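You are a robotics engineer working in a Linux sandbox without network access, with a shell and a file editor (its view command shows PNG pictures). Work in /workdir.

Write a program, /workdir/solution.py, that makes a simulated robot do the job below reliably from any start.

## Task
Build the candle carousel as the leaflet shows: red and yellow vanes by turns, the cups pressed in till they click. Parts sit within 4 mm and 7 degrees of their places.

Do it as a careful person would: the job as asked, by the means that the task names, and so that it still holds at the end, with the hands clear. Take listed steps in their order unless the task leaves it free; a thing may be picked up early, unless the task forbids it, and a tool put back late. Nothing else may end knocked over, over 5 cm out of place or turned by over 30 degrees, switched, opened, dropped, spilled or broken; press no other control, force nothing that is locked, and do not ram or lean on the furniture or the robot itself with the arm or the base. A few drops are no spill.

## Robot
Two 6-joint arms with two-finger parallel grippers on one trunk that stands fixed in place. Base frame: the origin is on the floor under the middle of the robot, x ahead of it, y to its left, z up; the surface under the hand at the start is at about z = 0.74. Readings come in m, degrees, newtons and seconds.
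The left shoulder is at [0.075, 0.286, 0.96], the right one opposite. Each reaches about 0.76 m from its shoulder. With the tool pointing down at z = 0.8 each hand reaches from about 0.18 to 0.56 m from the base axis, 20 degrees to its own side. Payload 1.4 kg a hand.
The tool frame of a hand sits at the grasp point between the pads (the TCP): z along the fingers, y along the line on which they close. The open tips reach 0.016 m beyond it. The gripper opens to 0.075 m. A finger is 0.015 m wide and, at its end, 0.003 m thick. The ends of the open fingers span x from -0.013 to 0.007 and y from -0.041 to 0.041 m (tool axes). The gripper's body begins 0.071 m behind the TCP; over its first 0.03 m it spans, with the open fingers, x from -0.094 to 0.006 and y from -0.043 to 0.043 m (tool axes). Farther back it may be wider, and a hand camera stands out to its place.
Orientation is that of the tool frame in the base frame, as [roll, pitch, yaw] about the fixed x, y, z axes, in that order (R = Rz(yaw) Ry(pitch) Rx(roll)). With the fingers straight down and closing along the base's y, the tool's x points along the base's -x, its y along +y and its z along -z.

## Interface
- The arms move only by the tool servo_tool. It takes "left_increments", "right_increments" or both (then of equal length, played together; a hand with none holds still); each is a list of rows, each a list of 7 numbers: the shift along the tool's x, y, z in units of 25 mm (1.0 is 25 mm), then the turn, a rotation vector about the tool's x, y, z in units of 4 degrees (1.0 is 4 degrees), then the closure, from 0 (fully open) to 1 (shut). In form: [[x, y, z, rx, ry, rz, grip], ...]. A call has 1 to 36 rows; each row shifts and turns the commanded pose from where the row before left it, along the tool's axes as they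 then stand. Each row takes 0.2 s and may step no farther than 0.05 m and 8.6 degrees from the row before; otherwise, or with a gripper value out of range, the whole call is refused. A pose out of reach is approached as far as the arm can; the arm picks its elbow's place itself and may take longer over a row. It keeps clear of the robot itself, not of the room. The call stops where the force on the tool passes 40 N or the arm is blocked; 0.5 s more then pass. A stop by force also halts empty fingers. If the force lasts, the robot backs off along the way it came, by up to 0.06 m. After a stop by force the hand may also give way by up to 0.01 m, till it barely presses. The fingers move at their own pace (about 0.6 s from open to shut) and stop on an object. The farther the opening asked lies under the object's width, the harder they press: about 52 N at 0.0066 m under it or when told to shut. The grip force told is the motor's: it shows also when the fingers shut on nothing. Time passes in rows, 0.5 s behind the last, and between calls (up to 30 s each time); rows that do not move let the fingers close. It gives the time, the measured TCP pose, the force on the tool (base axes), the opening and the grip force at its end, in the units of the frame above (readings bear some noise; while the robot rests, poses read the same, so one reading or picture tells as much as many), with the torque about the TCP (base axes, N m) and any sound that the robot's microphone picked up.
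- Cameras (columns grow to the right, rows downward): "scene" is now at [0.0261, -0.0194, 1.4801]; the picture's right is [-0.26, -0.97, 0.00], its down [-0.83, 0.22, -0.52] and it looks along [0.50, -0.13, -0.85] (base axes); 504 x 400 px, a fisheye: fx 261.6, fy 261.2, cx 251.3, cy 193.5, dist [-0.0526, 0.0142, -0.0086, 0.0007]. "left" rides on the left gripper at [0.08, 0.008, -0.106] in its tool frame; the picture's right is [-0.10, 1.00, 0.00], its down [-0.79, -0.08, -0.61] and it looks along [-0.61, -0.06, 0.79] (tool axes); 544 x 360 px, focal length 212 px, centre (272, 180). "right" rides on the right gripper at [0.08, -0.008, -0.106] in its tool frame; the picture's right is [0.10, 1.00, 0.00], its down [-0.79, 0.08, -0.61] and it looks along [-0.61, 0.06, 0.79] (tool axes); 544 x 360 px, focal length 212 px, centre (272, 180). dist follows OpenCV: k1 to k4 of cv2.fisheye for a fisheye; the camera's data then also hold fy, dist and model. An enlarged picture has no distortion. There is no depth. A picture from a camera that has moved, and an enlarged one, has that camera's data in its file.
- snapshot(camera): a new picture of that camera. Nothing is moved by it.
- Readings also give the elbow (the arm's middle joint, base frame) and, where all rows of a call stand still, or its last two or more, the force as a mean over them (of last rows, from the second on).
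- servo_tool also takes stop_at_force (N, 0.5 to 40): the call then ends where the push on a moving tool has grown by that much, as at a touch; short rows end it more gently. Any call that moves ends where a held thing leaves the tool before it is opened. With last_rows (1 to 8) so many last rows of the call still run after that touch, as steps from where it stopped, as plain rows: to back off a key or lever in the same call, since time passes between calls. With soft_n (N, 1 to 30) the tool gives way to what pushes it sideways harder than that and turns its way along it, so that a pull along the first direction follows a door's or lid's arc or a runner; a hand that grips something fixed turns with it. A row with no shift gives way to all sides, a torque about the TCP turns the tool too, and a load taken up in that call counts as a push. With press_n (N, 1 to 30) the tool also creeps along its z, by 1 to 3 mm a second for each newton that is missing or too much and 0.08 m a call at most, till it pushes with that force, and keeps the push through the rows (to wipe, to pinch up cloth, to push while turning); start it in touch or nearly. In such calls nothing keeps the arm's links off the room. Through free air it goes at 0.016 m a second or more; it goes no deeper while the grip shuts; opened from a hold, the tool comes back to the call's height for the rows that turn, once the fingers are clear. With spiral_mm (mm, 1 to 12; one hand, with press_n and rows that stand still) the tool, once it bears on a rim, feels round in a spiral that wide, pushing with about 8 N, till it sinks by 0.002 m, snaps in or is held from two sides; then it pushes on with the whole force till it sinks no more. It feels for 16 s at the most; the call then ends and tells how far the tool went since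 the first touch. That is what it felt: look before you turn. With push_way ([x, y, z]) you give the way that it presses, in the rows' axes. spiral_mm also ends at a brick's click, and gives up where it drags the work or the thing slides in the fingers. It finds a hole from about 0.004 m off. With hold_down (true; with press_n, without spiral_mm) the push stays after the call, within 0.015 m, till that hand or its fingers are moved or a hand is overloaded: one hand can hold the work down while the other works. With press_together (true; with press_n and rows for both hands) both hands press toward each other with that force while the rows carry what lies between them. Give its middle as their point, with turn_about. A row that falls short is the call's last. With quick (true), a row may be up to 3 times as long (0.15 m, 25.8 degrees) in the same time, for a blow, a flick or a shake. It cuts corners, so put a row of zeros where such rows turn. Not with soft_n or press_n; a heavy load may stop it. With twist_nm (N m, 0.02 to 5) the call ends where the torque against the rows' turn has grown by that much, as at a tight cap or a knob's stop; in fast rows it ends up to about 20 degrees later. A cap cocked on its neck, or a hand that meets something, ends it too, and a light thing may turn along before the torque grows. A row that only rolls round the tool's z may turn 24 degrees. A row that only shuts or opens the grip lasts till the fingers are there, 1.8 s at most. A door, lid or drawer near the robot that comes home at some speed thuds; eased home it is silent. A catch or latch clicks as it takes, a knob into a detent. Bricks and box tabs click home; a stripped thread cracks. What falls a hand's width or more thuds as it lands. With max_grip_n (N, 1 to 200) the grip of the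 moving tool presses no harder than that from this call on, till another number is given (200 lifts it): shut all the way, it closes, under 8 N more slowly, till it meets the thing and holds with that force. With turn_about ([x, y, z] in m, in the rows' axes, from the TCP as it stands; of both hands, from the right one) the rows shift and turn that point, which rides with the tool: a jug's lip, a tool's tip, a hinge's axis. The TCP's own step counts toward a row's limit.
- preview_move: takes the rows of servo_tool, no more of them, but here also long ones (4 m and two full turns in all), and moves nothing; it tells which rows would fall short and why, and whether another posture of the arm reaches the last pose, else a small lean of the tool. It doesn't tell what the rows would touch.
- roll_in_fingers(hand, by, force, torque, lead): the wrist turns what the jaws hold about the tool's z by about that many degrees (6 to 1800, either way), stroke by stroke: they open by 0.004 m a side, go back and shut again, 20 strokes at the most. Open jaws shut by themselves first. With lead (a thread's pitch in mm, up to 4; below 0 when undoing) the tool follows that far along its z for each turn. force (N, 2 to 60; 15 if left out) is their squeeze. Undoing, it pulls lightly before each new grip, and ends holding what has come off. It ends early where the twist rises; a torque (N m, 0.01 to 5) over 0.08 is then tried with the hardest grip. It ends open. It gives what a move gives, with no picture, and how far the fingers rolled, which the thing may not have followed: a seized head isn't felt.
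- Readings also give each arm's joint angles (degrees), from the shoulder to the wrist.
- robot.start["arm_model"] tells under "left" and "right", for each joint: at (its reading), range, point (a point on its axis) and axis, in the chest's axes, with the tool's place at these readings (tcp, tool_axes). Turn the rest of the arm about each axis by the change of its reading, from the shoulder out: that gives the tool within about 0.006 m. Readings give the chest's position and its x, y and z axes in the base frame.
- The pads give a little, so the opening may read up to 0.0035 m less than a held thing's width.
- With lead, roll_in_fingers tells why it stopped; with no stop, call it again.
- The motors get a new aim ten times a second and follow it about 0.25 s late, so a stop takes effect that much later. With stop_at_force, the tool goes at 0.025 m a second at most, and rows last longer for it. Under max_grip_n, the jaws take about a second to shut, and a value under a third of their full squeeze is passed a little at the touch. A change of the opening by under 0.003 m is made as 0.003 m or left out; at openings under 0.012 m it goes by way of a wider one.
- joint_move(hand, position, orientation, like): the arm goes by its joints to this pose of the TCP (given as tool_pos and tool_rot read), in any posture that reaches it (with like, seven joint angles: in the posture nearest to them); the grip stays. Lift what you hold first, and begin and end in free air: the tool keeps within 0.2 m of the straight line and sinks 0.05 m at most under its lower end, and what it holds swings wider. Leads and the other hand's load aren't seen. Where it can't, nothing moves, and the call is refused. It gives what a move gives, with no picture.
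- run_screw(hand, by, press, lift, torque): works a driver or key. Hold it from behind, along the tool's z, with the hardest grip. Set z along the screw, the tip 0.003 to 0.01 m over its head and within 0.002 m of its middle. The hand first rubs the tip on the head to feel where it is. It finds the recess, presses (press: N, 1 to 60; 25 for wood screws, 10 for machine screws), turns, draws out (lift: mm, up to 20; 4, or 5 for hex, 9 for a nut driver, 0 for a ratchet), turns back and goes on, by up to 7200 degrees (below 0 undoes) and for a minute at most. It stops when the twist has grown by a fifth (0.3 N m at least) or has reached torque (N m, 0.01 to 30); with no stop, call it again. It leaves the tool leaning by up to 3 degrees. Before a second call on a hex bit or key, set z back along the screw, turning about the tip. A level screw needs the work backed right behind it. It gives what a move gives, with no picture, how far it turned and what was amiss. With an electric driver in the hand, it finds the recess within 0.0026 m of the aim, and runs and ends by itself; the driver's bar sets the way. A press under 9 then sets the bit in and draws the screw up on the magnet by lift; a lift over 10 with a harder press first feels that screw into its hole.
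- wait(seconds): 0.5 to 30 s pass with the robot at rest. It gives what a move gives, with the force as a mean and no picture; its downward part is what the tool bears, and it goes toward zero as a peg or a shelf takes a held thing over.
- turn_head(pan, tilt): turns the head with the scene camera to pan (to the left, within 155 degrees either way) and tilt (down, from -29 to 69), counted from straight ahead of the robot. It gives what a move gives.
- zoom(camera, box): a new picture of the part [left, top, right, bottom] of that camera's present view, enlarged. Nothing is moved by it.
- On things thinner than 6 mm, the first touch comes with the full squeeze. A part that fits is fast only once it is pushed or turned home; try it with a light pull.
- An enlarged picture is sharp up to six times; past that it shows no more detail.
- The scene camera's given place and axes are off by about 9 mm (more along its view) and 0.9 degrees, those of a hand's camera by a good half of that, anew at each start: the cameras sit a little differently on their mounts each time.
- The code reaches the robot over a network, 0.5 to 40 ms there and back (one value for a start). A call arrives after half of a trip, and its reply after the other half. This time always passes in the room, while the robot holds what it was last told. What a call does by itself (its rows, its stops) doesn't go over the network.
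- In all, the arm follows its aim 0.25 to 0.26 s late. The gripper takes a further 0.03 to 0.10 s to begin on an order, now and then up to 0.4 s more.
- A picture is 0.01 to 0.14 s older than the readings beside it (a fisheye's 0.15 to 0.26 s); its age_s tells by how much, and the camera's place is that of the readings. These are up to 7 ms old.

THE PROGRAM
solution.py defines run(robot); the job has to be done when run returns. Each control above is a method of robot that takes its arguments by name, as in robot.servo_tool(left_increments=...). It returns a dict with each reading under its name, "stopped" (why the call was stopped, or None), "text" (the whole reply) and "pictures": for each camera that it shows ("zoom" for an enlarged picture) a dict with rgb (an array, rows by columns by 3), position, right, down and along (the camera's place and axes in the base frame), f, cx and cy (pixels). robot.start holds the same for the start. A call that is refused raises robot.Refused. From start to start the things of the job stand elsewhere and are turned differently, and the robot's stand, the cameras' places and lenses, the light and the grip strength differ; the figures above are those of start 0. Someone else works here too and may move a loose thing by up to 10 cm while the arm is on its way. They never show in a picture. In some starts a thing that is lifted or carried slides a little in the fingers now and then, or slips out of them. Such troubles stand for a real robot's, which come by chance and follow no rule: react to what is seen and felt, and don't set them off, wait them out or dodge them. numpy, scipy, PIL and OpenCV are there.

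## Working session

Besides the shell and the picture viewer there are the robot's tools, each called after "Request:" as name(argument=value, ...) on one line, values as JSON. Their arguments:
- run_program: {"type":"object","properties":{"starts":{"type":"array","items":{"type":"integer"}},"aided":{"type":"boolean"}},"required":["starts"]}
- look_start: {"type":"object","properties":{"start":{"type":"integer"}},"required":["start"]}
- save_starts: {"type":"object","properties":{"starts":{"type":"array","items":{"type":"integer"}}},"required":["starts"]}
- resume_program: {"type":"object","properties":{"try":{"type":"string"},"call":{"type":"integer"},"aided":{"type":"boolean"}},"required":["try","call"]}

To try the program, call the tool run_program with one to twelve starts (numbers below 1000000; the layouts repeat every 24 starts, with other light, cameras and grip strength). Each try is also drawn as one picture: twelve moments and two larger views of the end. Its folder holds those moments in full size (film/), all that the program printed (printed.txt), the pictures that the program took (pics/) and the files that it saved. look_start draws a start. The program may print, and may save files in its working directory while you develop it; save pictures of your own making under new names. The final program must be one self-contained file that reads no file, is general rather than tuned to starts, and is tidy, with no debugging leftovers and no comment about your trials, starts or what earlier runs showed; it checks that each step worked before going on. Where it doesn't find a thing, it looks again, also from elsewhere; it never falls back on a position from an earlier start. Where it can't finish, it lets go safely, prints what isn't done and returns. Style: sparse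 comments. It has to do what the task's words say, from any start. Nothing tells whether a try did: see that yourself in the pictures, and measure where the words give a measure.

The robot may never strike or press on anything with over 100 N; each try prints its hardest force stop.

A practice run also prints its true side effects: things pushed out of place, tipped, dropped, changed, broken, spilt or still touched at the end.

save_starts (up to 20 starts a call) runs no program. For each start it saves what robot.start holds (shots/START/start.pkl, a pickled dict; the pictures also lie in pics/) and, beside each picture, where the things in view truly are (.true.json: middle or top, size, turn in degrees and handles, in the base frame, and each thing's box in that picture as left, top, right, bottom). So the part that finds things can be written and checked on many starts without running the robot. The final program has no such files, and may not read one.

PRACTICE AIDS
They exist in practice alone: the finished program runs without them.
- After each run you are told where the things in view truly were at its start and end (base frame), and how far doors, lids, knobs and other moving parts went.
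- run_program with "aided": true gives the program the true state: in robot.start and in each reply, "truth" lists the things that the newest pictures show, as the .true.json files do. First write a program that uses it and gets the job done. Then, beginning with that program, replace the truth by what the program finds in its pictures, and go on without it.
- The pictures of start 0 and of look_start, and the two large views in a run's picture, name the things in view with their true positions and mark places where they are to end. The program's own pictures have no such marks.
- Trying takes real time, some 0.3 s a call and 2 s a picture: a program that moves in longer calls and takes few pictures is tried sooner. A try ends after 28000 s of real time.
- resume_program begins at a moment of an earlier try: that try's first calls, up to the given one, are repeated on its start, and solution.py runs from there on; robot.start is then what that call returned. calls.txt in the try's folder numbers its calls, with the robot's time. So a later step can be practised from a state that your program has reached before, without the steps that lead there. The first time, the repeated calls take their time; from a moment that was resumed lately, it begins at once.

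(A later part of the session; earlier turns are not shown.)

```bash
cd /workdir && wc -l src/* dev/* && cat src/a_geom.py
```

```text
   301 src/a_geom.py
   122 src/b_parts.py
   211 src/c_fit.py
   127 src/d_arm.py
   102 src/e_world.py
   184 src/f_motion.py
    72 src/g_cell.py
   232 src/h_find.py
    42 dev/basic.py
     4 dev/build.py
    18 dev/calib.py
   428 dev/campose.pkl
    28 dev/fit_base.py
    34 dev/fit_boards.py
    28 dev/fit_finger.py
    44 dev/fit_kin.py
    41 dev/fit_lathes.py
    46 dev/fit_vane.py
    26 dev/fit_vane0.py
    69 dev/hdr.py
    48 dev/kin.py
    24 dev/mont.py
    15 dev/rec.py
    16 dev/replay.py
    32 dev/stats.py
    15 dev/t_find.py
    53 dev/tools.py
    39 dev/vane_par.pkl
    23 dev/view_balls.py
    17 dev/view_hand.py
  2441 total
"""Builds the candle carousel: turntable, pumpkins, cups, candles, hub, red vanes, yellow vanes."""
import itertools

import cv2
import numpy as np
from scipy.sparse.csgraph import dijkstra
from scipy.spatial.distance import cdist
from scipy.spatial.transform import Rotation

MM = 1e-3
TABLE_Z = 0.74
UP = np.array([0.0, 0.0, 1.0])
HANDS = ("left", "right")


# ---------------------------------------------------------------- rigid motions

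def unit(v):
    v = np.asarray(v, float)
    return v / (np.linalg.norm(v, axis=-1, keepdims=True) + 1e-12)


def cross(a, b):
    a, b = np.asarray(a), np.asarray(b)
    return a[..., [1, 2, 0]] * b[..., [2, 0, 1]] - a[..., [2, 0, 1]] * b[..., [1, 2, 0]]


def skew(v):
    return np.array([[0, -v[2], v[1]], [v[2], 0, -v[0]], [-v[1], v[0], 0.0]])


def exp_rot(v):
    return cv2.Rodrigues(np.array(v, float))[0]


def log_rot(R):
    v = 0.5 * np.array([R[2, 1] - R[1, 2], R[0, 2] - R[2, 0], R[1, 0] - R[0, 1]])
    s, c = np.linalg.norm(v), 0.5 * (np.trace(R) - 1)
    if c < -0.9:
        return Rotation.from_matrix(R).as_rotvec()
    return v * (np.arctan2(s, c) / s if s > 1e-9 else 1.0)


def frame(p=(0, 0, 0), R=None):
    T = np.eye(4)
    T[:3, 3] = p
    if R is not None:
        T[:3, :3] = R
    return T


def turn(axis, degrees):
    axis = np.eye(3)["xyz".index(axis)] if isinstance(axis, str) else unit(axis)
    return frame(R=exp_rot(axis * np.radians(degrees)))


def shift(x=0.0, y=0.0, z=0.0):
    return frame((x, y, z))


def inv(T):
    return frame(-T[:3, :3].T @ T[:3, 3], T[:3, :3].T)


def apply(T, P):
    return np.asarray(P) @ T[:3, :3].T + T[:3, 3]


def nudge(T, d):
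    """T shifted by d[:3] and turned about its own origin by d[3:], both in the outer axes."""
    return frame(T[:3, 3] + d[:3], exp_rot(d[3:]) @ T[:3, :3])


def gap(A, B):
    """The nudge that takes B to A."""
    return np.concatenate([A[:3, 3] - B[:3, 3], log_rot(A[:3, :3] @ B[:3, :3].T)])


def angle(a, b):
    return float(np.degrees(np.arccos(np.clip(unit(a) @ unit(b), -1, 1))))


def swing(a, b):
    """The shortest rotation that takes direction a to direction b."""
    axis = cross(unit(a), unit(b))
    if np.linalg.norm(axis) < 1e-9:
        axis = cross(a, [0.48, 0.6, 0.64])
    return exp_rot(unit(axis) * np.radians(angle(a, b)))


def heading(v):
    return float(np.degrees(np.arctan2(v[1], v[0])))


def wrap(degrees, period=360.0):
    return (degrees + period / 2) % period - period / 2


def spread(mm, degrees):
    """Information matrix of a pose known to so many mm and degrees."""
    s = np.concatenate([np.broadcast_to(mm, 3) * MM, np.radians(np.broadcast_to(degrees, 3))])
    return np.diag(1 / s ** 2)


# ---------------------------------------------------------------- solids

class Outline:
    """Signed distance to a plane polygon, from a table."""

    def __init__(self, polygon):
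        self.lo = polygon.min(0) - 0.004
        self.hi = polygon.max(0) + 0.004
        self.cell = max(0.2 * MM, (self.hi - self.lo).max() / 700)
        mask = np.zeros(np.ceil((self.hi - self.lo) / self.cell).astype(int)[::-1] + 2, np.uint8)
        cv2.fillPoly(mask, [np.round((polygon - self.lo) / self.cell * 16).astype(np.int32)], 1, shift=4)
        self.table = self.cell * (cv2.distanceTransform(1 - mask, cv2.DIST_L2, 5)
                                  - cv2.distanceTransform(mask, cv2.DIST_L2, 5) + mask)

    def __call__(self, x, y):
        cx, cy = np.clip(x, self.lo[0], self.hi[0]), np.clip(y, self.lo[1], self.hi[1])
        d = self.table[((cy - self.lo[1]) / self.cell + 0.5).astype(int), ((cx - self.lo[0]) / self.cell + 0.5).astype(int)]
        out = np.hypot(x - cx, y - cy)
        return np.where(out > 0, np.maximum(np.hypot(out, d), out + 0.004), d)


class Solid:
    """Vertices, and edges with the normals of their two faces; a sharp edge shows also inside the silhouette."""
    outline = None

    def finish(self, paint, vertices, edges, first, second, sharp, place=None):
        self.paint = paint
        self.place = np.eye(4) if place is None else place
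        self.back = inv(self.place)
        R = self.place[:3, :3]
        self.vertices = apply(self.place, vertices)
        self.edges, self.sharp = np.array(edges), np.array(sharp, bool)
        self.first, self.second = np.array(first) @ R.T, np.array(second) @ R.T

    def seen_edges(self, eye):
        """Edges that face the eye, and for those on the silhouette the outward normal."""
        ray = eye - self.vertices[self.edges].mean(1)
        a, b = (self.first * ray).sum(1) > 0, (self.second * ray).sum(1) > 0
        keep = (a != b) | (self.sharp & a)
        return np.nonzero(keep)[0], ((self.first + self.second) * (a != b)[:, None])[keep]

    def skin(self, spacing):
        ends = self.vertices[self.edges]
        n = int(np.linalg.norm(ends[:, 1] - ends[:, 0], axis=1).max() / spacing * 2) + 2
        t = np.linspace(0, 1, n)[:, None, None]
        P = (ends[:, 0] * (1 - t) + ends[:, 1] * t).reshape(-1, 3)
        return P[np.unique(np.round(P / spacing).astype(int), axis=0, return_index=True)[1]]


class Lathe(Solid):
    """A profile of (radius, height, sharp) in mm, from the axis below to the axis above."""

    def __init__(self, paint, profile, sides=48):
        profile = np.array(profile, float)
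        self.profile = p = profile[:, :2] * MM
        step = np.diff(p, axis=0)
        normal = unit(np.c_[step[:, 1], -step[:, 0]])
        phi = np.arange(sides) * 2 * np.pi / sides

        def around(rz, at):
            return np.c_[rz[0] * np.cos(at), rz[0] * np.sin(at), np.full(sides, rz[1])]

        k, half = np.arange(sides), np.pi / sides
        edges, first, second, sharp = [], [], [], []
        for i in range(len(p) - 1):
            edges.append(np.c_[i * sides + k, (i + 1) * sides + k])
            first.append(around(normal[i], phi - half))
            second.append(around(normal[i], phi + half))
            sharp += [False] * sides
            if i:
                edges.append(np.c_[i * sides + k, i * sides + (k + 1) % sides])
                first.append(around(normal[i - 1], phi + half))
                second.append(around(normal[i], phi + half))
                sharp += [profile[i, 2] > 0] * sides
        self.finish(paint, np.vstack([around(rz, phi) for rz in p]), np.vstack(edges), np.vstack(first),
                    np.vstack(second), sharp)

    def distance(self, P):
        if self.outline is None:
            self.outline = Outline(np.vstack([self.profile, self.profile[::-1] * [-1, 1]]))
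        return self.outline(np.hypot(P[..., 0], P[..., 1]), P[..., 2])


class Plate(Solid):
    """An anticlockwise polygon in mm with a thickness, set at a place."""

    def __init__(self, paint, polygon, thickness, place=None, sharp=True):
        self.polygon = p = np.array(polygon, float) * MM
        self.half = thickness * MM / 2
        n = len(p)
        step = np.roll(p, -1, 0) - p
        side = unit(np.c_[step[:, 1], -step[:, 0], np.zeros(n)])
        before, top = np.roll(side, 1, 0), np.tile(UP, (n, 1))
        k = np.arange(n)
        corners = (side * before).sum(1) < 0.5
        self.finish(paint, np.vstack([np.c_[p, np.full(n, z)] for z in (-self.half, self.half)]),
                    np.vstack([np.c_[k, (k + 1) % n], n + np.c_[k, (k + 1) % n], np.c_[k, k + n]]),
                    np.vstack([side, side, side]), np.vstack([-top, top, before]),
                    np.concatenate([np.full(2 * n, sharp), corners & sharp]), place)

    def distance(self, P):
        if self.outline is None:
            self.outline = Outline(self.polygon)
        P = apply(self.back, P)
        a, b = self.outline(P[..., 0], P[..., 1]), np.abs(P[..., 2]) - self.half
        return np.hypot(np.maximum(a, 0), np.maximum(b, 0)) + np.minimum(np.maximum(a, b), 0)


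class Finger(Solid):
    """Sections of (z, front x, back x, thickness) in mm from root to tip; the inner face lies at y = side * inner."""

    def __init__(self, sections, inner, side):
        self.sections, self.inner, self.side = np.array(sections, float) * MM, inner, side
        rings = np.array([[(xf, inner, z), (xf, inner + t, z), (xb, inner + t, z), (xb, inner, z)]
                          for z, xf, xb, t in self.sections])
        faces = unit(cross(np.roll(rings, -1, 1)[:-1] - rings[:-1], rings[1:] - rings[:-1]))
        faces = np.concatenate([faces, np.tile(UP, (1, 4, 1))])
        edges, first, second = [], [], []
        for i, k in itertools.product(range(len(rings) - 1), range(4)):
            edges += [(4 * i + k, 4 * i + 4 + k), (4 * i + 4 + k, 4 * i + 4 + (k + 1) % 4)]
            first += [faces[i, k]] * 2
            second += [faces[i, k - 1], faces[i + 1, k]]
        flip = np.array([1, side, 1])
        self.finish("hand", rings.reshape(-1, 3) * flip, edges, first * flip, second * flip, [False] * len(edges))

    def distance(self, P):
        x, y, z = P[..., 0], P[..., 1] * self.side - self.inner, P[..., 2]
        front, back, thick = (np.interp(z, self.sections[:, 0], self.sections[:, i]) for i in (1, 2, 3))
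        d = np.array([np.maximum(x - front, 0.7 * (back - x)), np.maximum(-y, 0.93 * (y - thick)),
                      np.maximum(z - self.sections[-1, 0], self.sections[0, 0] - z)])
        return np.sqrt((np.maximum(d, 0) ** 2).sum(0)) + np.minimum(d.max(0), 0)


class Mouths(Solid):
    """Rims of holes in a top face, as anticlockwise polygons in mm."""

    def __init__(self, polygons, z):
        n = len(polygons[0])
        k = np.arange(n)
        self.vertices = np.vstack([np.c_[p, np.full(n, z)] for p in polygons]) * MM
        self.edges = np.vstack([i * n + np.c_[k, (k + 1) % n] for i in range(len(polygons))])
        self.paint = "hole"

    def seen_edges(self, eye):
        keep = np.arange(len(self.edges) if eye[2] > self.vertices[0, 2] else 0)
        step = self.vertices[self.edges[keep, 1]] - self.vertices[self.edges[keep, 0]]
        return keep, cross(step, UP)


class Shape:
    def __init__(self, solids, mouths=()):
        self.solids = list(solids)
        self.drawn = self.solids + list(mouths)
        corners = np.vstack([s.vertices for s in self.solids])
        self.centre = (corners.min(0) + corners.max(0)) / 2
        self.half = (corners.max(0) - corners.min(0)) / 2
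        self.radius = np.linalg.norm(corners - self.centre, axis=1).max()
        self.skins = {}

    def distance(self, P):
        return np.min([s.distance(P) for s in self.solids], axis=0)

    def skin(self, spacing):
        if spacing not in self.skins:
            self.skins[spacing] = np.vstack([s.skin(spacing) for s in self.solids])
        return self.skins[spacing]

    def blocks(self, eye, P, skip=1.5 * MM, depth=0.25 * MM):
        """Which points are hidden from the eye by this shape."""
        length = np.linalg.norm(eye - P, axis=1)
        ray = (eye - P) / length[:, None]
        mid = ((self.centre - P) * ray).sum(1)
        half = np.sqrt(np.maximum(self.radius ** 2 - ((self.centre - P) ** 2).sum(1) + mid ** 2, 0))
        t, end = np.maximum(mid - half, skip), np.minimum(mid + half, length)
        hidden = np.zeros(len(P), bool)
        live = np.nonzero(t < end)[0]
        for step in range(40):
            if not len(live):
                break
            d = self.distance(P[live] + ray[live] * t[live, None])
            hidden[live[d < -depth]] = True
            t[live] += np.maximum(d, (0.8 + 0.06 * step) * MM)
            live = live[(d >= -depth) & (t[live] < end[live])]
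        return hidden


def circle(x, y, r, sides=24):
    phi = np.arange(sides) * 2 * np.pi / sides
    return np.c_[x + r * np.cos(phi), y + r * np.sin(phi)]


def oblong(x, y, length, width):
    return np.array([[-1, -1], [1, -1], [1, 1], [-1, 1]]) * [length / 2, width / 2] + [x, y]


def ring_of(polygon, count):
    return [polygon @ turn("z", 360 * i / count)[:2, :2].T for i in range(count)]
```

```bash
cd /workdir && cat src/b_parts.py src/c_fit.py
```

```text
# ---------------------------------------------------------------- the kit, in mm; a part's origin is its foot

def rounded(length, width, r):
    corners = ((1, 1), (-1, 1), (-1, -1), (1, -1))
    return np.vstack([circle(sx * (length / 2 - r), sy * (width / 2 - r), r, 16)[np.arange(4 * i, 4 * i + 5) % 16]
                      for i, (sx, sy) in enumerate(corners)])


def board(length, width, holes, radius):
    return Shape([Plate("wood", rounded(length, width, 9.5), 20, shift(z=0.01))],
                 [Mouths([circle(holes, y, radius) for y in (-75, 0, 75)], 20)])


def row_of(x, z):
    return [shift(x * MM, y * MM, z * MM) for y in (-75, 0, 75)]


def around(x, z, count):
    return [turn("z", 360 * i / count) @ shift(x * MM, 0, z * MM) for i in range(count)]


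LEAF_SIDE = [(0, 7.8), (1.2, 12), (3, 13.8), (5.5, 14.1), (10, 12.7), (14.5, 11.6), (17.5, 12.6), (21, 17.2), (23.5, 21),
             (26, 21.9), (29, 20.3), (33, 17.5), (36.5, 17.2), (40, 19.7), (43, 22.7), (45.5, 23.9), (48, 22.9),
             (52, 18.9), (56, 16), (60, 16.2), (65, 17.7), (68, 17.3), (71, 13.8), (74.5, 6), (78, 0.9), (82, 1.1)]
LEAF = shift(27.5 * MM, 0, 28 * MM) @ turn("x", -30)


def vane(colour):
    stem = [(-3.4, 0), (3.4, 0), (4.5, 1.3), (4.5, 14), (19, 14.5), (36.7, 23.6), (36.5, 31.5), (-5, 31.5), (-5, 14),
            (-4.5, 14), (-4.5, 1.3)]
    leaf = [(x, -y) for x, y in LEAF_SIDE] + [(85.6, 0)] + LEAF_SIDE[::-1]
    return Shape([Plate("wood", stem, 4.8, turn("x", 90)), Plate(colour, leaf, 2, LEAF, sharp=False)])


BASE = Shape([Lathe("wood", [(0, 0, 0), (122, 0, 0), (122, 17, 1), (0, 17, 0)], 96),
              Lathe("metal", [(0, 17, 0), (8.15, 17, 1), (8.15, 20.4, 1), (2.8, 20.4, 0), (2.8, 88, 0), (0.8, 95, 0),
                              (0, 95, 0)], 24)],
             [Mouths(ring_of(circle(96.1, 0, 5.5), 3), 17)])
TURNTABLE = Shape([Lathe("green", [(0, 0, 0), (61, 0, 1), (61, 12, 1), (0, 12, 0)]),
                   Lathe("wood", [(0, 12, 0), (10.2, 12, 1), (10.2, 175, 1), (5.2, 175, 1), (5.2, 191, 1), (0, 191, 0)])],
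                  [Mouths(ring_of(circle(41, 0, 4.2), 3), 12)])
PUMPKIN = Shape([Lathe("orange", [(0, 13, 0), (10, 14, 0), (14.5, 20, 0), (16.2, 25, 0), (16.2, 30, 0), (15, 35, 0),
                                  (12.5, 39, 0), (8, 42, 0), (0, 40, 0)], 24),
                 Lathe("wood", [(0, 0, 0), (3, 0, 0), (3.9, 1, 0), (3.9, 10, 0), (11, 10, 1), (11, 13, 0), (0, 13, 0)]),
                 Lathe("stalk", [(0, 40, 0), (2.8, 40, 0), (2, 49, 1), (0, 49, 0)], 12)])
CUP = Shape([Lathe("brass", [(0, 0, 0), (4.2, 0, 0), (5, 1, 0), (5, 10, 0), (15, 10, 0), (19, 14, 1), (12, 16, 1),
                             (12, 35, 1), (9.3, 35, 1), (8.3, 34, 1), (8.3, 19, 1), (0, 19, 0)])])
CANDLE = Shape([Lathe("wax", [(0, 0, 0), (7.9, 0, 0), (7.9, 73, 0), (5, 76, 0), (0, 76.5, 0)], 32)])
HUB = Shape([Lathe("wood", [(0, 0, 0), (29, 0, 0), (29, 16.6, 1), (0, 16.6, 0)]),
             Lathe("dark", [(0, 16.6, 0), (9.6, 16.6, 1), (7, 21, 0), (10.9, 26, 0), (10.9, 30, 0), (9, 31, 0),
                            (8.4, 39.7, 0), (0.3, 48, 0), (0, 48, 0)], 24)],
            [Mouths(ring_of(oblong(20.6, 0, 9.3, 5.3), 6), 16.6)])
LEAFLET = Shape([Plate("paper", [(0, 0), (175, 0), (175, 260), (148, 260)], 424, turn("x", 90))])
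BOARDS = [(board(200, 220, -75, 5.3), {"cup": row_of(-75, 10), "candle": row_of(-17, 6), "vane": row_of(36, 6)}),
          (board(120, 200, -34.6, 4.2), {"pumpkin": row_of(-34.6, 10), "vane": row_of(27, 6)})]


class Kind:
    """`paint` finds it, in a patch of at least `area` mm2 about `spot`; `rests` are the tilts at which it can lie."""

    def __init__(self, name, shape, count, paint, area, spot, rests, period=None):
        self.name, self.shape, self.count, self.paint, self.area = name, shape, count, paint, area
        self.spot, self.rests, self.period = np.array(spot) * MM, rests, period
        self.family = name.split()[-1]


VANE_RESTS = (0, 25, 45, 60, 85, 120, 150, 180, -130, -90, -45)
KINDS = {k.name: k for k in (
    Kind("turntable", TURNTABLE, 1, "green", 2500, (0, 0, 12), (0, 106), 120),
    Kind("pumpkin", PUMPKIN, 3, "orange", 250, (0, 0, 28), (0, 65, 90, 125)),
    Kind("cup", CUP, 3, "brass", 200, (0, 0, 19), (0, 45, 108, 180)),
    Kind("candle", CANDLE, 3, "wax", 150, (0, 0, 55), (0, 90)),
    Kind("hub", HUB, 1, "wood", 700, (0, 0, 14), (0, 90, 135), 60),
    Kind("red vane", vane("red"), 3, "red", 200, (68, 0, 28), VANE_RESTS),
    Kind("yellow vane", vane("yellow"), 3, "yellow", 200, (68, 0, 28), VANE_RESTS))}

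FINGER = [(-30, 8.5, -40, 12.9), (-14, 8.5, -27.5, 6.4), (16, 7, -5.7, 2.3)]
FINGER_ROOT = [(-70, 9, -94, 28), (-58, 8.5, -88, 24), (-48, 8.5, -62, 20)]
FULL_OPENING = 0.075


def fingers(opening, whole=False):
    return Shape([Finger(FINGER_ROOT * whole + FINGER, opening / 2 + 0.3 * MM, side) for side in (1, -1)])


# ---------------------------------------------------------------- colours

WOOD_RGB, TABLE_RGB = np.array([200, 168, 124]), np.array([128, 97, 76])
# From pale to deep, as log(red / green) and log(green / blue), and the width of that band.
TINTS = {"wood": (0.13, 0.24, 0.25, 0.55, 0.06), "yellow": (0.17, 0.5, 0.28, 1.35, 0.065),
         "orange": (0.44, 0.5, 0.75, 1.45, 0.1), "red": (0.42, 0.0, 1.25, 0.25, 0.12),
         "green": (-0.05, 0.25, -0.16, 0.65, 0.08), "brass": (0.15, 0.6, 0.6, 1.7, 0.17),
         "wax": (0.0, 0.02, 0.08, 0.15, 0.06), "paper": (-0.02, -0.08, 0.04, 0.02, 0.07),
         "stalk": (0.08, 0.25, 0.2, 0.6, 0.1)}


def tint(paint, rgb):
    """How well the colours pass for that paint, from 0 to 1."""
    u0, v0, u1, v1, width = TINTS[paint]
    c = np.log(rgb + 4)
    u, v, du, dv = c[..., 0] - c[..., 1] - u0, c[..., 1] - c[..., 2] - v0, u1 - u0, v1 - v0
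    t = np.clip((u * du + v * dv) / (du * du + dv * dv), 0, 1)
    return 1 / (1 + (((u - t * du) ** 2 + (v - t * dv) ** 2) / width ** 2) ** 2)


def plausible(paint, inner, outer, rim):
    """How likely an edge with these colours on its two sides is one of that paint."""
    if paint == "hole":
        return (inner.sum(-1) < 0.85 * outer.sum(-1)) * 1.0
    if paint == "hand":
        grey = np.abs(np.log((inner[..., 0] + 4) / (inner[..., 2] + 4))) < 0.25
        return np.where(inner.sum(-1) < outer.sum(-1), 1.0, 0.3) * np.where(grey, 1.0, 0.3)
    if paint not in TINTS:
        return np.ones(inner.shape[:2])
    mine, beyond = tint(paint, inner), tint(paint, outer)
    if paint == "brass":
        mine = np.maximum(mine, inner[..., 0] > 225)
    if paint == "wood":
        return 0.35 + 0.65 * np.where(rim, mine, np.maximum(mine, beyond))
    return (0.15 + 0.85 * np.where(rim, mine, np.maximum(mine, beyond))) * (1 - 0.4 * beyond * rim)


# ---------------------------------------------------------------- fitting shapes to pictures

class Picture:
    """A picture without distortion; an enlarged one is turned against its camera, whose given pose is `whole`."""

    def __init__(self, data, gains=(1, 1, 1), whole=None):
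        self.rgb = cv2.GaussianBlur(np.asarray(data["rgb"], np.float32), (0, 0), 0.8) * np.float32(gains)
        self.f, self.centre = data["f"], np.array([data["cx"], data["cy"]]) - 0.5
        self.size = np.array(self.rgb.shape[1::-1])
        self.told = camera_pose(data)
        self.turned = np.eye(4) if whole is None else frame(R=whole[:3, :3].T @ self.told[:3, :3])

    def project(self, P):
        return P[..., :2] / np.maximum(P[..., 2:], 1e-3) * self.f + self.centre

    def ray(self, u):
        u = (np.asarray(u, float) - self.centre) / self.f
        return unit(np.concatenate([u, np.ones(u.shape[:-1] + (1,))], -1))

    def holds(self, u, margin=3):
        return ((u > margin) & (u < self.size - 1 - margin)).all(-1)

    def sample(self, u, image=None):
        u = np.float32(u)
        return cv2.remap(self.rgb if image is None else image, u[..., 0], u[..., 1], cv2.INTER_LINEAR,
                         borderMode=cv2.BORDER_REPLICATE)


def camera_pose(data):
    axes = np.array([data["right"], data["down"], data["along"]], float).T
    return frame(data["position"], Rotation.from_matrix(axes).as_matrix())


class Guess:
    """A pose being estimated, with what was known of it before; without that it is fixed."""

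    def __init__(self, pose, known=None, prior=None):
        self.pose, self.known = pose.copy(), known
        self.prior = pose.copy() if prior is None else prior
        self.covariance = np.zeros((6, 6))


class Sight:
    """One shape in one picture; `screens` are the things that may hide it."""

    def __init__(self, picture, camera, shape, body, screens=(), count=220):
        self.picture, self.camera, self.shape, self.body = picture, camera, shape, body
        self.screens, self.count = screens, count
        self.points = np.zeros((0, 3))
        self.score = self.gain = 0.0

    def lens(self):
        return self.camera.pose @ self.picture.turned

    def relative(self):
        return inv(self.lens()) @ self.body.pose

    def trace(self):
        """Spreads points over the edges that the camera should see."""
        pic, T = self.picture, self.relative()
        eye = inv(T)[:3, 3]
        ends, outward, solid, edge = [], [], [], []
        for i, s in enumerate(self.shape.drawn):
            keep, out = s.seen_edges(eye)
            ends.append(s.vertices[s.edges[keep]])
            outward.append(out)
            solid.append(np.full(len(keep), i))
            edge.append(keep)
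        ends, outward, solid, edge = (np.concatenate(x) for x in (ends, outward, solid, edge))
        seen = apply(T, ends)
        u = pic.project(seen)
        step = u[:, 1] - u[:, 0]
        usable = (seen[..., 2] > 0.02).all(1) & (u.max(1) > 0).all(1) & (u.min(1) < pic.size).all(1)
        length = np.linalg.norm(step, axis=1) * usable
        weight = length * np.array([3.0 if s.paint == "hole" else 1.0 for s in self.shape.drawn])[solid]
        total = np.cumsum(weight)
        self.spacing = max(2.0, total[-1] / self.count)
        at = np.arange(self.spacing / 2, total[-1], self.spacing)
        k = np.searchsorted(total, at)
        t = (1 - (total[k] - at) / weight[k])[:, None]
        P = ends[k, 0] * (1 - t) + ends[k, 1] * t
        keep = pic.holds(pic.project(apply(T, P)))
        keep[keep] = ~self.shape.blocks(eye, P[keep])
        self.unscreened = int(keep.sum())
        world = apply(self.body.pose, P)
        for screen in self.screens:
            if keep.any():
                back = inv(screen.pose)
                keep[keep] = ~screen.shape.blocks(apply(back, self.camera.pose[:3, 3]), apply(back, world[keep]),
                                                  2 * MM, -0.4 * MM)
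        k, self.points, self.along = k[keep], P[keep], t[keep]
        self.solid, self.edge = solid[k], edge[k]
        normal = unit(step[k][:, ::-1] * [1, -1])
        self.pixels = pic.project(apply(T, self.points))
        side = ((pic.project(apply(T, self.points + 1e-4 * outward[k])) - self.pixels) * normal).sum(1)
        self.normal = normal * np.where(side < 0, -1, 1)[:, None]
        self.rim = np.abs(outward[k]).sum(1) > 0

    def strength(self, reach):
        """How much each place along each point's normal looks like that point's edge."""
        steps = np.arange(-reach - 3, reach + 4)
        line = self.pixels[:, None] + self.normal[:, None] * steps[:, None]
        aside = 1.5 * self.normal[:, None, ::-1] * [1, -1]
        colour = (self.picture.sample(line - aside) + self.picture.sample(line) + self.picture.sample(line + aside)) / 3
        slope = (colour[:, 4:-2] - colour[:, 2:-4]) / 2
        grey = slope.mean(-1)
        size = np.sqrt(grey ** 2 + 2 * ((slope - grey[..., None]) ** 2).sum(-1))
        inner, outer = colour[:, :-6], colour[:, 6:]
        contrast = size / (1.5 + 0.012 * (inner + outer).mean(-1))
        trust = np.ones_like(size)
        for i in np.unique(self.solid):
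            m = self.solid == i
            trust[m] = plausible(self.shape.drawn[i].paint, inner[m], outer[m], self.rim[m, None])
        return size, trust * contrast ** 2 / (1 + contrast ** 2)

    def match(self, reach):
        self.trace()
        if not len(self.points):
            return
        size, quality = self.strength(reach)
        a, b, c = size[:, :-2], size[:, 1:-1], size[:, 2:]
        quality = quality[:, 1:-1] * ((b >= a) & (b > c)) * (0.6 + 0.4 * b / (size.max(1, keepdims=True) + 1e-6))
        offset = np.arange(1 - reach, reach) + 0.5 * (a - c) / np.minimum(a - 2 * b + c, -1e-6)
        best = np.argsort(-quality, axis=1)[:, :4]
        self.quality = np.take_along_axis(quality, best, 1)
        self.offset = np.take_along_axis(offset, best, 1) * (self.quality > 0)

    def pull(self, sigma):
        """Residuals in pixels, their weights, and how they change with a nudge of the body or the camera."""
        X = apply(self.relative(), self.points)
        miss = self.offset - ((self.picture.project(X) - self.pixels) * self.normal).sum(1)[:, None]
        like = self.quality * np.exp(-0.5 * (miss / sigma) ** 2)
        total = like.sum(1) + 1e-9
        self.support = (self.quality * np.exp(-0.5 * (miss / 1.5) ** 2)).max(1)
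        self.score = float(self.support.mean())
        self.gain = (self.score - 0.35) * len(X) * self.spacing
        scale = self.picture.f / X[:, 2]
        grad = np.c_[self.normal, -(self.normal * X[:, :2]).sum(1) / X[:, 2]] * scale[:, None]
        grad = grad @ self.lens()[:3, :3].T
        lever = self.points @ self.body.pose[:3, :3].T
        sight = X @ self.lens()[:3, :3].T
        noise = 0.6 ** 2 + (0.15 * MM * scale) ** 2 + (0.25 * sigma) ** 2
        weight = total / (total + 0.15) / noise * min(1.0, 50 / len(X), self.spacing / 8)
        return (like * miss).sum(1) / total, weight, np.c_[grad, cross(lever, grad)], -np.c_[grad, cross(sight, grad)]


def adjust(sights, reaches=(12, 6, 4)):
    """Moves the free poses until the shapes' edges lie on the pictures' edges."""
    free = list({id(g): g for s in sights for g in (s.camera, s.body) if g.known is not None}.values())
    slot = {id(g): slice(6 * i, 6 * i + 6) for i, g in enumerate(free)}
    for reach in reaches:
        for s in sights:
            s.match(reach)
            s.score = s.gain = 0.0
        for sigma in np.maximum(1.0, reach * np.array([0.5, 0.35, 0.25, 0.2])):
            H, b = np.zeros((6 * len(free),) * 2), np.zeros(6 * len(free))
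            for g in free:
                H[slot[id(g)], slot[id(g)]] += g.known
                b[slot[id(g)]] += g.known @ gap(g.prior, g.pose)
            for s in sights:
                if len(s.points):
                    residual, weight, by_body, by_camera = s.pull(sigma)
                    J = np.zeros((len(residual), len(b)))
                    for g, part in ((s.body, by_body), (s.camera, by_camera)):
                        if g.known is not None:
                            J[:, slot[id(g)]] += part
                    H += J.T @ (J * weight[:, None])
                    b += J.T @ (residual * weight)
            covariance = np.linalg.inv(H)
            step = covariance @ b
            for g in free:
                g.pose = nudge(g.pose, step[slot[id(g)]])
                g.covariance = covariance[slot[id(g)], slot[id(g)]]


def slide(sight, reach):
    """The shift in pixels that best lays the shape's edges on the picture, by trying all up to `reach`."""
    sight.trace()
    if len(sight.points) < 10:
        return np.zeros(2)
    pic = sight.picture
    shrink = max(1, int(np.ceil(reach / 16)))
    small = cv2.GaussianBlur(pic.rgb, (0, 0), 0.7 * shrink)
    ticks = np.arange(-reach, reach + 1, shrink)
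    shifts = np.stack(np.meshgrid(ticks, ticks), -1).reshape(-1, 2)
    m = slice(None, None, max(1, len(sight.points) // 100))
    at = sight.pixels[m, None] + shifts
    out = sight.normal[m, None] * (1 + shrink)
    inner, outer = pic.sample(at - out, small), pic.sample(at + out, small)
    contrast = np.linalg.norm(inner - outer, axis=-1) / (12 + 0.12 * (inner + outer).mean(-1))
    quality = contrast ** 2 / (1 + contrast ** 2)
    solid, rim = sight.solid[m], sight.rim[m]
    for i in np.unique(solid):
        k = solid == i
        quality[k] *= plausible(sight.shape.drawn[i].paint, inner[k], outer[k], rim[k, None])
    total = np.where(pic.holds(at), quality, 0.2).mean(0) * (1 - 0.05 * (shifts ** 2).sum(1) / reach ** 2)
    return shifts[np.argmax(total)].astype(float)


def snap_to(sight, reach, mover, level=False):
    """Moves the body or the camera by the best shift, across the line of sight or on the level."""
    du = slide(sight, reach)
    if len(sight.points):
        depth = apply(sight.relative(), sight.points)[:, 2].mean()
        d = sight.lens()[:3, :2] @ du * depth / sight.picture.f
        ray = unit(apply(sight.body.pose, sight.points.mean(0)) - sight.camera.pose[:3, 3])
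        if level and ray[2] < -0.45:
            d = d - ray * d[2] / ray[2]
        mover.pose = shift(*(d if mover is sight.body else -d)) @ mover.pose
```

```bash
cd /workdir && cat src/d_arm.py src/e_world.py
```

```text
# ---------------------------------------------------------------- the arms

def turns(axis, degrees):
    a = np.radians(degrees)
    i, j = (axis + 1) % 3, (axis + 2) % 3
    T = np.tile(np.eye(4), np.shape(a) + (1, 1))
    T[..., i, i] = T[..., j, j] = np.cos(a)
    T[..., j, i], T[..., i, j] = np.sin(a), -np.sin(a)
    return T


class Linkage:
    """The arm as its motors read it. Joints: swivel, shoulder, elbow, wrist pitch, wrist side, roll."""
    AXES = (2, 1, 1, 1, 0, 2)
    SQUARE = np.array([0, 0, 90, 90, 90, 0.0])

    def __init__(self, model, chest):
        used = [i for i, a in enumerate(model["axis"]) if np.any(a)]
        at, limits, point, axis = (np.array(model[k], float)[used] for k in ("at", "range", "point", "axis"))
        moved, points, signs = np.eye(4), [], []
        for i in range(6):
            points.append(apply(moved, point[i]))
            signs.append(np.sign((moved[:3, :3] @ axis[i])[self.AXES[i]]))
            moved = moved @ frame(point[i]) @ turn(axis[i], self.SQUARE[i] - at[i]) @ frame(-point[i])
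        wrist = np.array([points[5][0], points[0][1], points[4][2]])
        points[0][2] = points[1][2]
        self.root = chest @ frame(points[0])
        self.links = [(b - a) * [1, 0, 1] for a, b in zip(points[:4], points[1:4] + [wrist])]
        self.tool = frame((apply(moved, model["tcp"]) - wrist) * [1, 0, 1], np.diag([-1.0, 1, -1]))
        self.limits = np.sort((limits - self.SQUARE[:, None]) * np.array(signs)[:, None], axis=1)

    def chain(self, q, root):
        T, frames = root, []
        for i, axis in enumerate(self.AXES):
            if 0 < i < 5:
                T = T @ frame(self.links[i - 1])
            T = T @ turns(axis, q[..., i])
            frames.append(T)
        return frames

    def pose(self, q):
        return self.chain(q, self.root)[-1] @ self.tool

    def solve(self, W):
        """Joint angles for wrist frames given in the root's axes; NaN beyond reach."""
        swivel = np.degrees(np.arctan2(W[..., 1, 3], W[..., 0, 3]))
        W = turns(2, -swivel) @ W
        side = -np.arcsin(np.clip(W[..., 1, 2], -1, 1))
        pitch = np.arctan2(W[..., 0, 2], W[..., 2, 2])
        roll = np.arctan2(W[..., 1, 0], W[..., 1, 1])
        shoulder, upper, fore, drop = (v[2] + 1j * v[0] for v in self.links)
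        aim = W[..., 2, 3] + 1j * W[..., 0, 3] - drop * np.exp(1j * pitch) - shoulder
        cos = (np.abs(aim) ** 2 - abs(upper) ** 2 - abs(fore) ** 2) / (2 * abs(upper) * abs(fore))
        elbow = np.where(np.abs(cos) < 1, np.arccos(np.clip(cos, -1, 1)), np.nan) - np.angle(fore / upper)
        lift = np.angle(aim) - np.angle(upper + fore * np.exp(1j * elbow))
        bend = wrap(np.degrees(pitch - lift - elbow) + 90) - 90
        return np.stack([swivel, np.degrees(lift), np.degrees(elbow), bend, np.degrees(side), np.degrees(roll)], -1)

    def angles(self, T):
        return self.solve(inv(self.root) @ T @ inv(self.tool))


class ArmModel(Linkage):
    """Where the tool truly is: joint offsets, root and tool offsets and sag, learnt from pictures."""

    def __init__(self, model, chest):
        super().__init__(model, chest)
        self.errors = np.concatenate([np.zeros(18), [0.15, 0.08, 0.15]])
        self.doubt = np.diag(np.concatenate([[1, 1.2, 1, 2, 2, 2.5], [12, 12, 8, 0.5, 0.5, 0.5],
                                             [3, 3, 3, 0.4, 0.4, 0.4], [0.2, 0.2, 0.2]]) ** 2)

    def offsets(self, errors):
        scale = np.array([MM] * 3 + [np.pi / 180] * 3)
        return nudge(self.root, errors[6:12] * scale), self.tool @ nudge(np.eye(4), errors[12:18] * scale)

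    def slack(self, q, errors):
        upper, fore, hand = np.moveaxis(np.radians(np.cumsum(q[..., 1:4], -1)), -1, 0)
        load = np.stack([1.2 * np.sin(upper) + 0.9 * np.cos(fore), 0.9 * np.cos(fore), -1.5 * np.sin(hand)], -1)
        out = np.zeros(np.shape(q)) + errors[:6]
        out[..., 1:4] += load * errors[18:]
        return out

    def frames(self, q, errors=None):
        errors = self.errors if errors is None else errors
        root, tool = self.offsets(errors)
        frames = self.chain(q + self.slack(q, errors), root)
        return frames + [frames[-1] @ tool]

    def true_pose(self, q):
        return self.frames(q)[-1]

    def joints_for(self, T):
        root, tool = self.offsets(self.errors)
        q = self.solve(inv(root) @ T @ inv(tool))
        return q - self.slack(q, self.errors)

    def room(self, q):
        """Degrees left before the nearest joint limit; -inf beyond reach."""
        return np.nan_to_num(np.minimum(q - self.limits[:, 0], self.limits[:, 1] - q).min(-1), nan=-np.inf)

    def jacobian(self, q, point):
        frames = self.frames(q)
        axes = np.array([T[:3, a] for T, a in zip(frames, self.AXES)])
        return np.hstack([cross(axes, point - np.array([T[:3, 3] for T in frames[:6]])), axes]).T

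    def linearised(self, q, mount):
        seen = self.true_pose(q) @ mount
        H = np.array([gap(self.frames(q, self.errors + 0.01 * e)[-1] @ mount, seen) for e in np.eye(21)]).T / 0.01
        J = self.jacobian(q, seen[:3, 3]) * np.radians([0.14, 0.04, 0.04, 0.05, 0.06, 0.06])
        return seen, H, J @ J.T + np.linalg.inv(spread(0.4, 0.06))

    def expect(self, q, mount):
        seen, H, play = self.linearised(q, mount)
        return Guess(seen, np.linalg.inv(H @ self.doubt @ H.T + play))

    def learn(self, q, mount, camera):
        """Takes in a camera pose that was fitted starting from `expect`."""
        seen, H, play = self.linearised(q, mount)
        gain = self.doubt @ H.T @ np.linalg.inv(H @ self.doubt @ H.T + play)
        self.errors = self.errors + gain @ gap(camera.pose, seen)
        self.doubt = self.doubt - gain @ (H @ self.doubt @ H.T + play - camera.covariance) @ gain.T


def tool_reading(reply, hand):
    return frame(reply[hand + "_tool_pos"], Rotation.from_euler("xyz", reply[hand + "_tool_rot"], degrees=True).as_matrix())


# ---------------------------------------------------------------- keeping clear

def ball_row(a, b, radius, count):
    return [(*p, radius) for p in np.linspace(a, b, count)]


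def finger_balls():
    z, front, back, thick = np.array(FINGER_ROOT + FINGER).T
    balls = []
    for at, count in ((15, 4), (10, 4), (4, 5), (-3, 5), (-11, 6), (-20, 5), (-30, 4), (-42, 4), (-58, 4)):
        r = np.interp(at, z, thick) / 2
        balls += ball_row((np.interp(at, z, front) - r, r, at), (np.interp(at, z, back) + r, r, at), r, count)
    return np.array(balls) * MM


FINGER_BALLS = finger_balls()
PALM_BALLS = MM * np.array(
    [(x, y, -80, 15) for x in (-6, -31, -56, -81) for y in (-32, -11, 11, 32)] + [(-80, 0, -102, 18)]
    + ball_row((-44, 0, -105), (-44, 0, -140), 32, 2) + ball_row((-5, 0, -120), (68, 0, -119), 8, 7))
LINK_BALLS = {1: MM * np.array(ball_row((0, 0, 90), (0, 0, 264), 48, 4)),
              2: MM * np.array(ball_row((55, 0, 55), (245, 0, 60), 42, 5)),
              3: MM * np.array(ball_row((10, 0, -35), (5, 0, -70), 40, 2)),
              4: MM * np.array(ball_row((0, 0, 0), (60, 0, 0), 38, 3))}
FAR = 0.04


def hand_balls(opening, hand):
    finger = FINGER_BALLS + [0, opening / 2, 0, 0]
    lens = MM * np.array([90, 8 if hand == "left" else -8, -118, 17])
    return np.vstack([finger, finger * [1, -1, 1, 1], PALM_BALLS, lens])


def carry(T, P):
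    """Points P in each of the frames T."""
    return P @ np.swapaxes(T[..., :3, :3], -1, -2) + T[..., None, :3, 3]


def clearance(centres, radii, things):
    """For each set of balls, the least distance to the table and the things, up to FAR."""
    least = np.minimum((centres[..., 2] - radii).min(-1) - TABLE_Z, FAR)
    lo, hi = centres.min((0, 1)) - radii.max() - FAR, centres.max((0, 1)) + radii.max() + FAR
    for thing in things:
        a, b = thing.bounds()
        if (a < hi).all() and (b > lo).all():
            reach = radii + FAR
            near = np.ones(centres.shape[:2], bool)
            for k in range(3):
                near &= (centres[..., k] > a[k] - reach) & (centres[..., k] < b[k] + reach)
            i, j = np.nonzero(near)
            np.minimum.at(least, i, thing.shape.distance(apply(inv(thing.pose), centres[i, j])) - radii[j] - thing.margin)
    return least


class Balls:
    def __init__(self, centres, radii):
        self.centres, self.radii = centres, radii

    def blocks(self, eye, P, *_):
        length = np.linalg.norm(P - eye, axis=1, keepdims=True)
        to = self.centres - eye
        along = (P - eye) / length @ to.T
        return (((to ** 2).sum(1) - along ** 2 < self.radii ** 2) & (along > 0.08) & (along < length)).any(1)


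class Thing:
    """`state` is "loose", "held", "set" (in its place) or "scenery"; `margin` is kept clear besides."""

    def __init__(self, name, shape, pose, state="loose", margin=0.0):
        self.name, self.shape, self.pose, self.state, self.margin = name, shape, pose, state, margin
        self.kind, self.holder = KINDS.get(name), None

    def middle(self):
        return apply(self.pose, self.shape.centre)

    def bounds(self):
        half = np.abs(self.pose[:3, :3]) @ self.shape.half + self.margin
        return self.middle() - half, self.middle() + half


def route(start, goal, nodes, clear_between, lengths):
    """The shortest way over some of the nodes; steps are tried only when they lie on it."""
    nodes = np.vstack([start, goal, nodes])
    cost = lengths(nodes[:, None] - nodes) + 0.03
    tried = set()
    for _ in range(400):
        before = dijkstra(cost, indices=1, return_predecessors=True)[1]
        way = [0]
        while way[-1] > 1 or len(way) == 1:
            way.append(before[way[-1]])
        if way[-1] != 1:
            return None
        for a, b in zip(way, way[1:]):
            if (a, b) not in tried:
                if not clear_between(nodes[a], nodes[b]):
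                    cost[a, b] = cost[b, a] = 0
                    break
                tried.add((a, b))
        else:
            return nodes[way]
    return None
```

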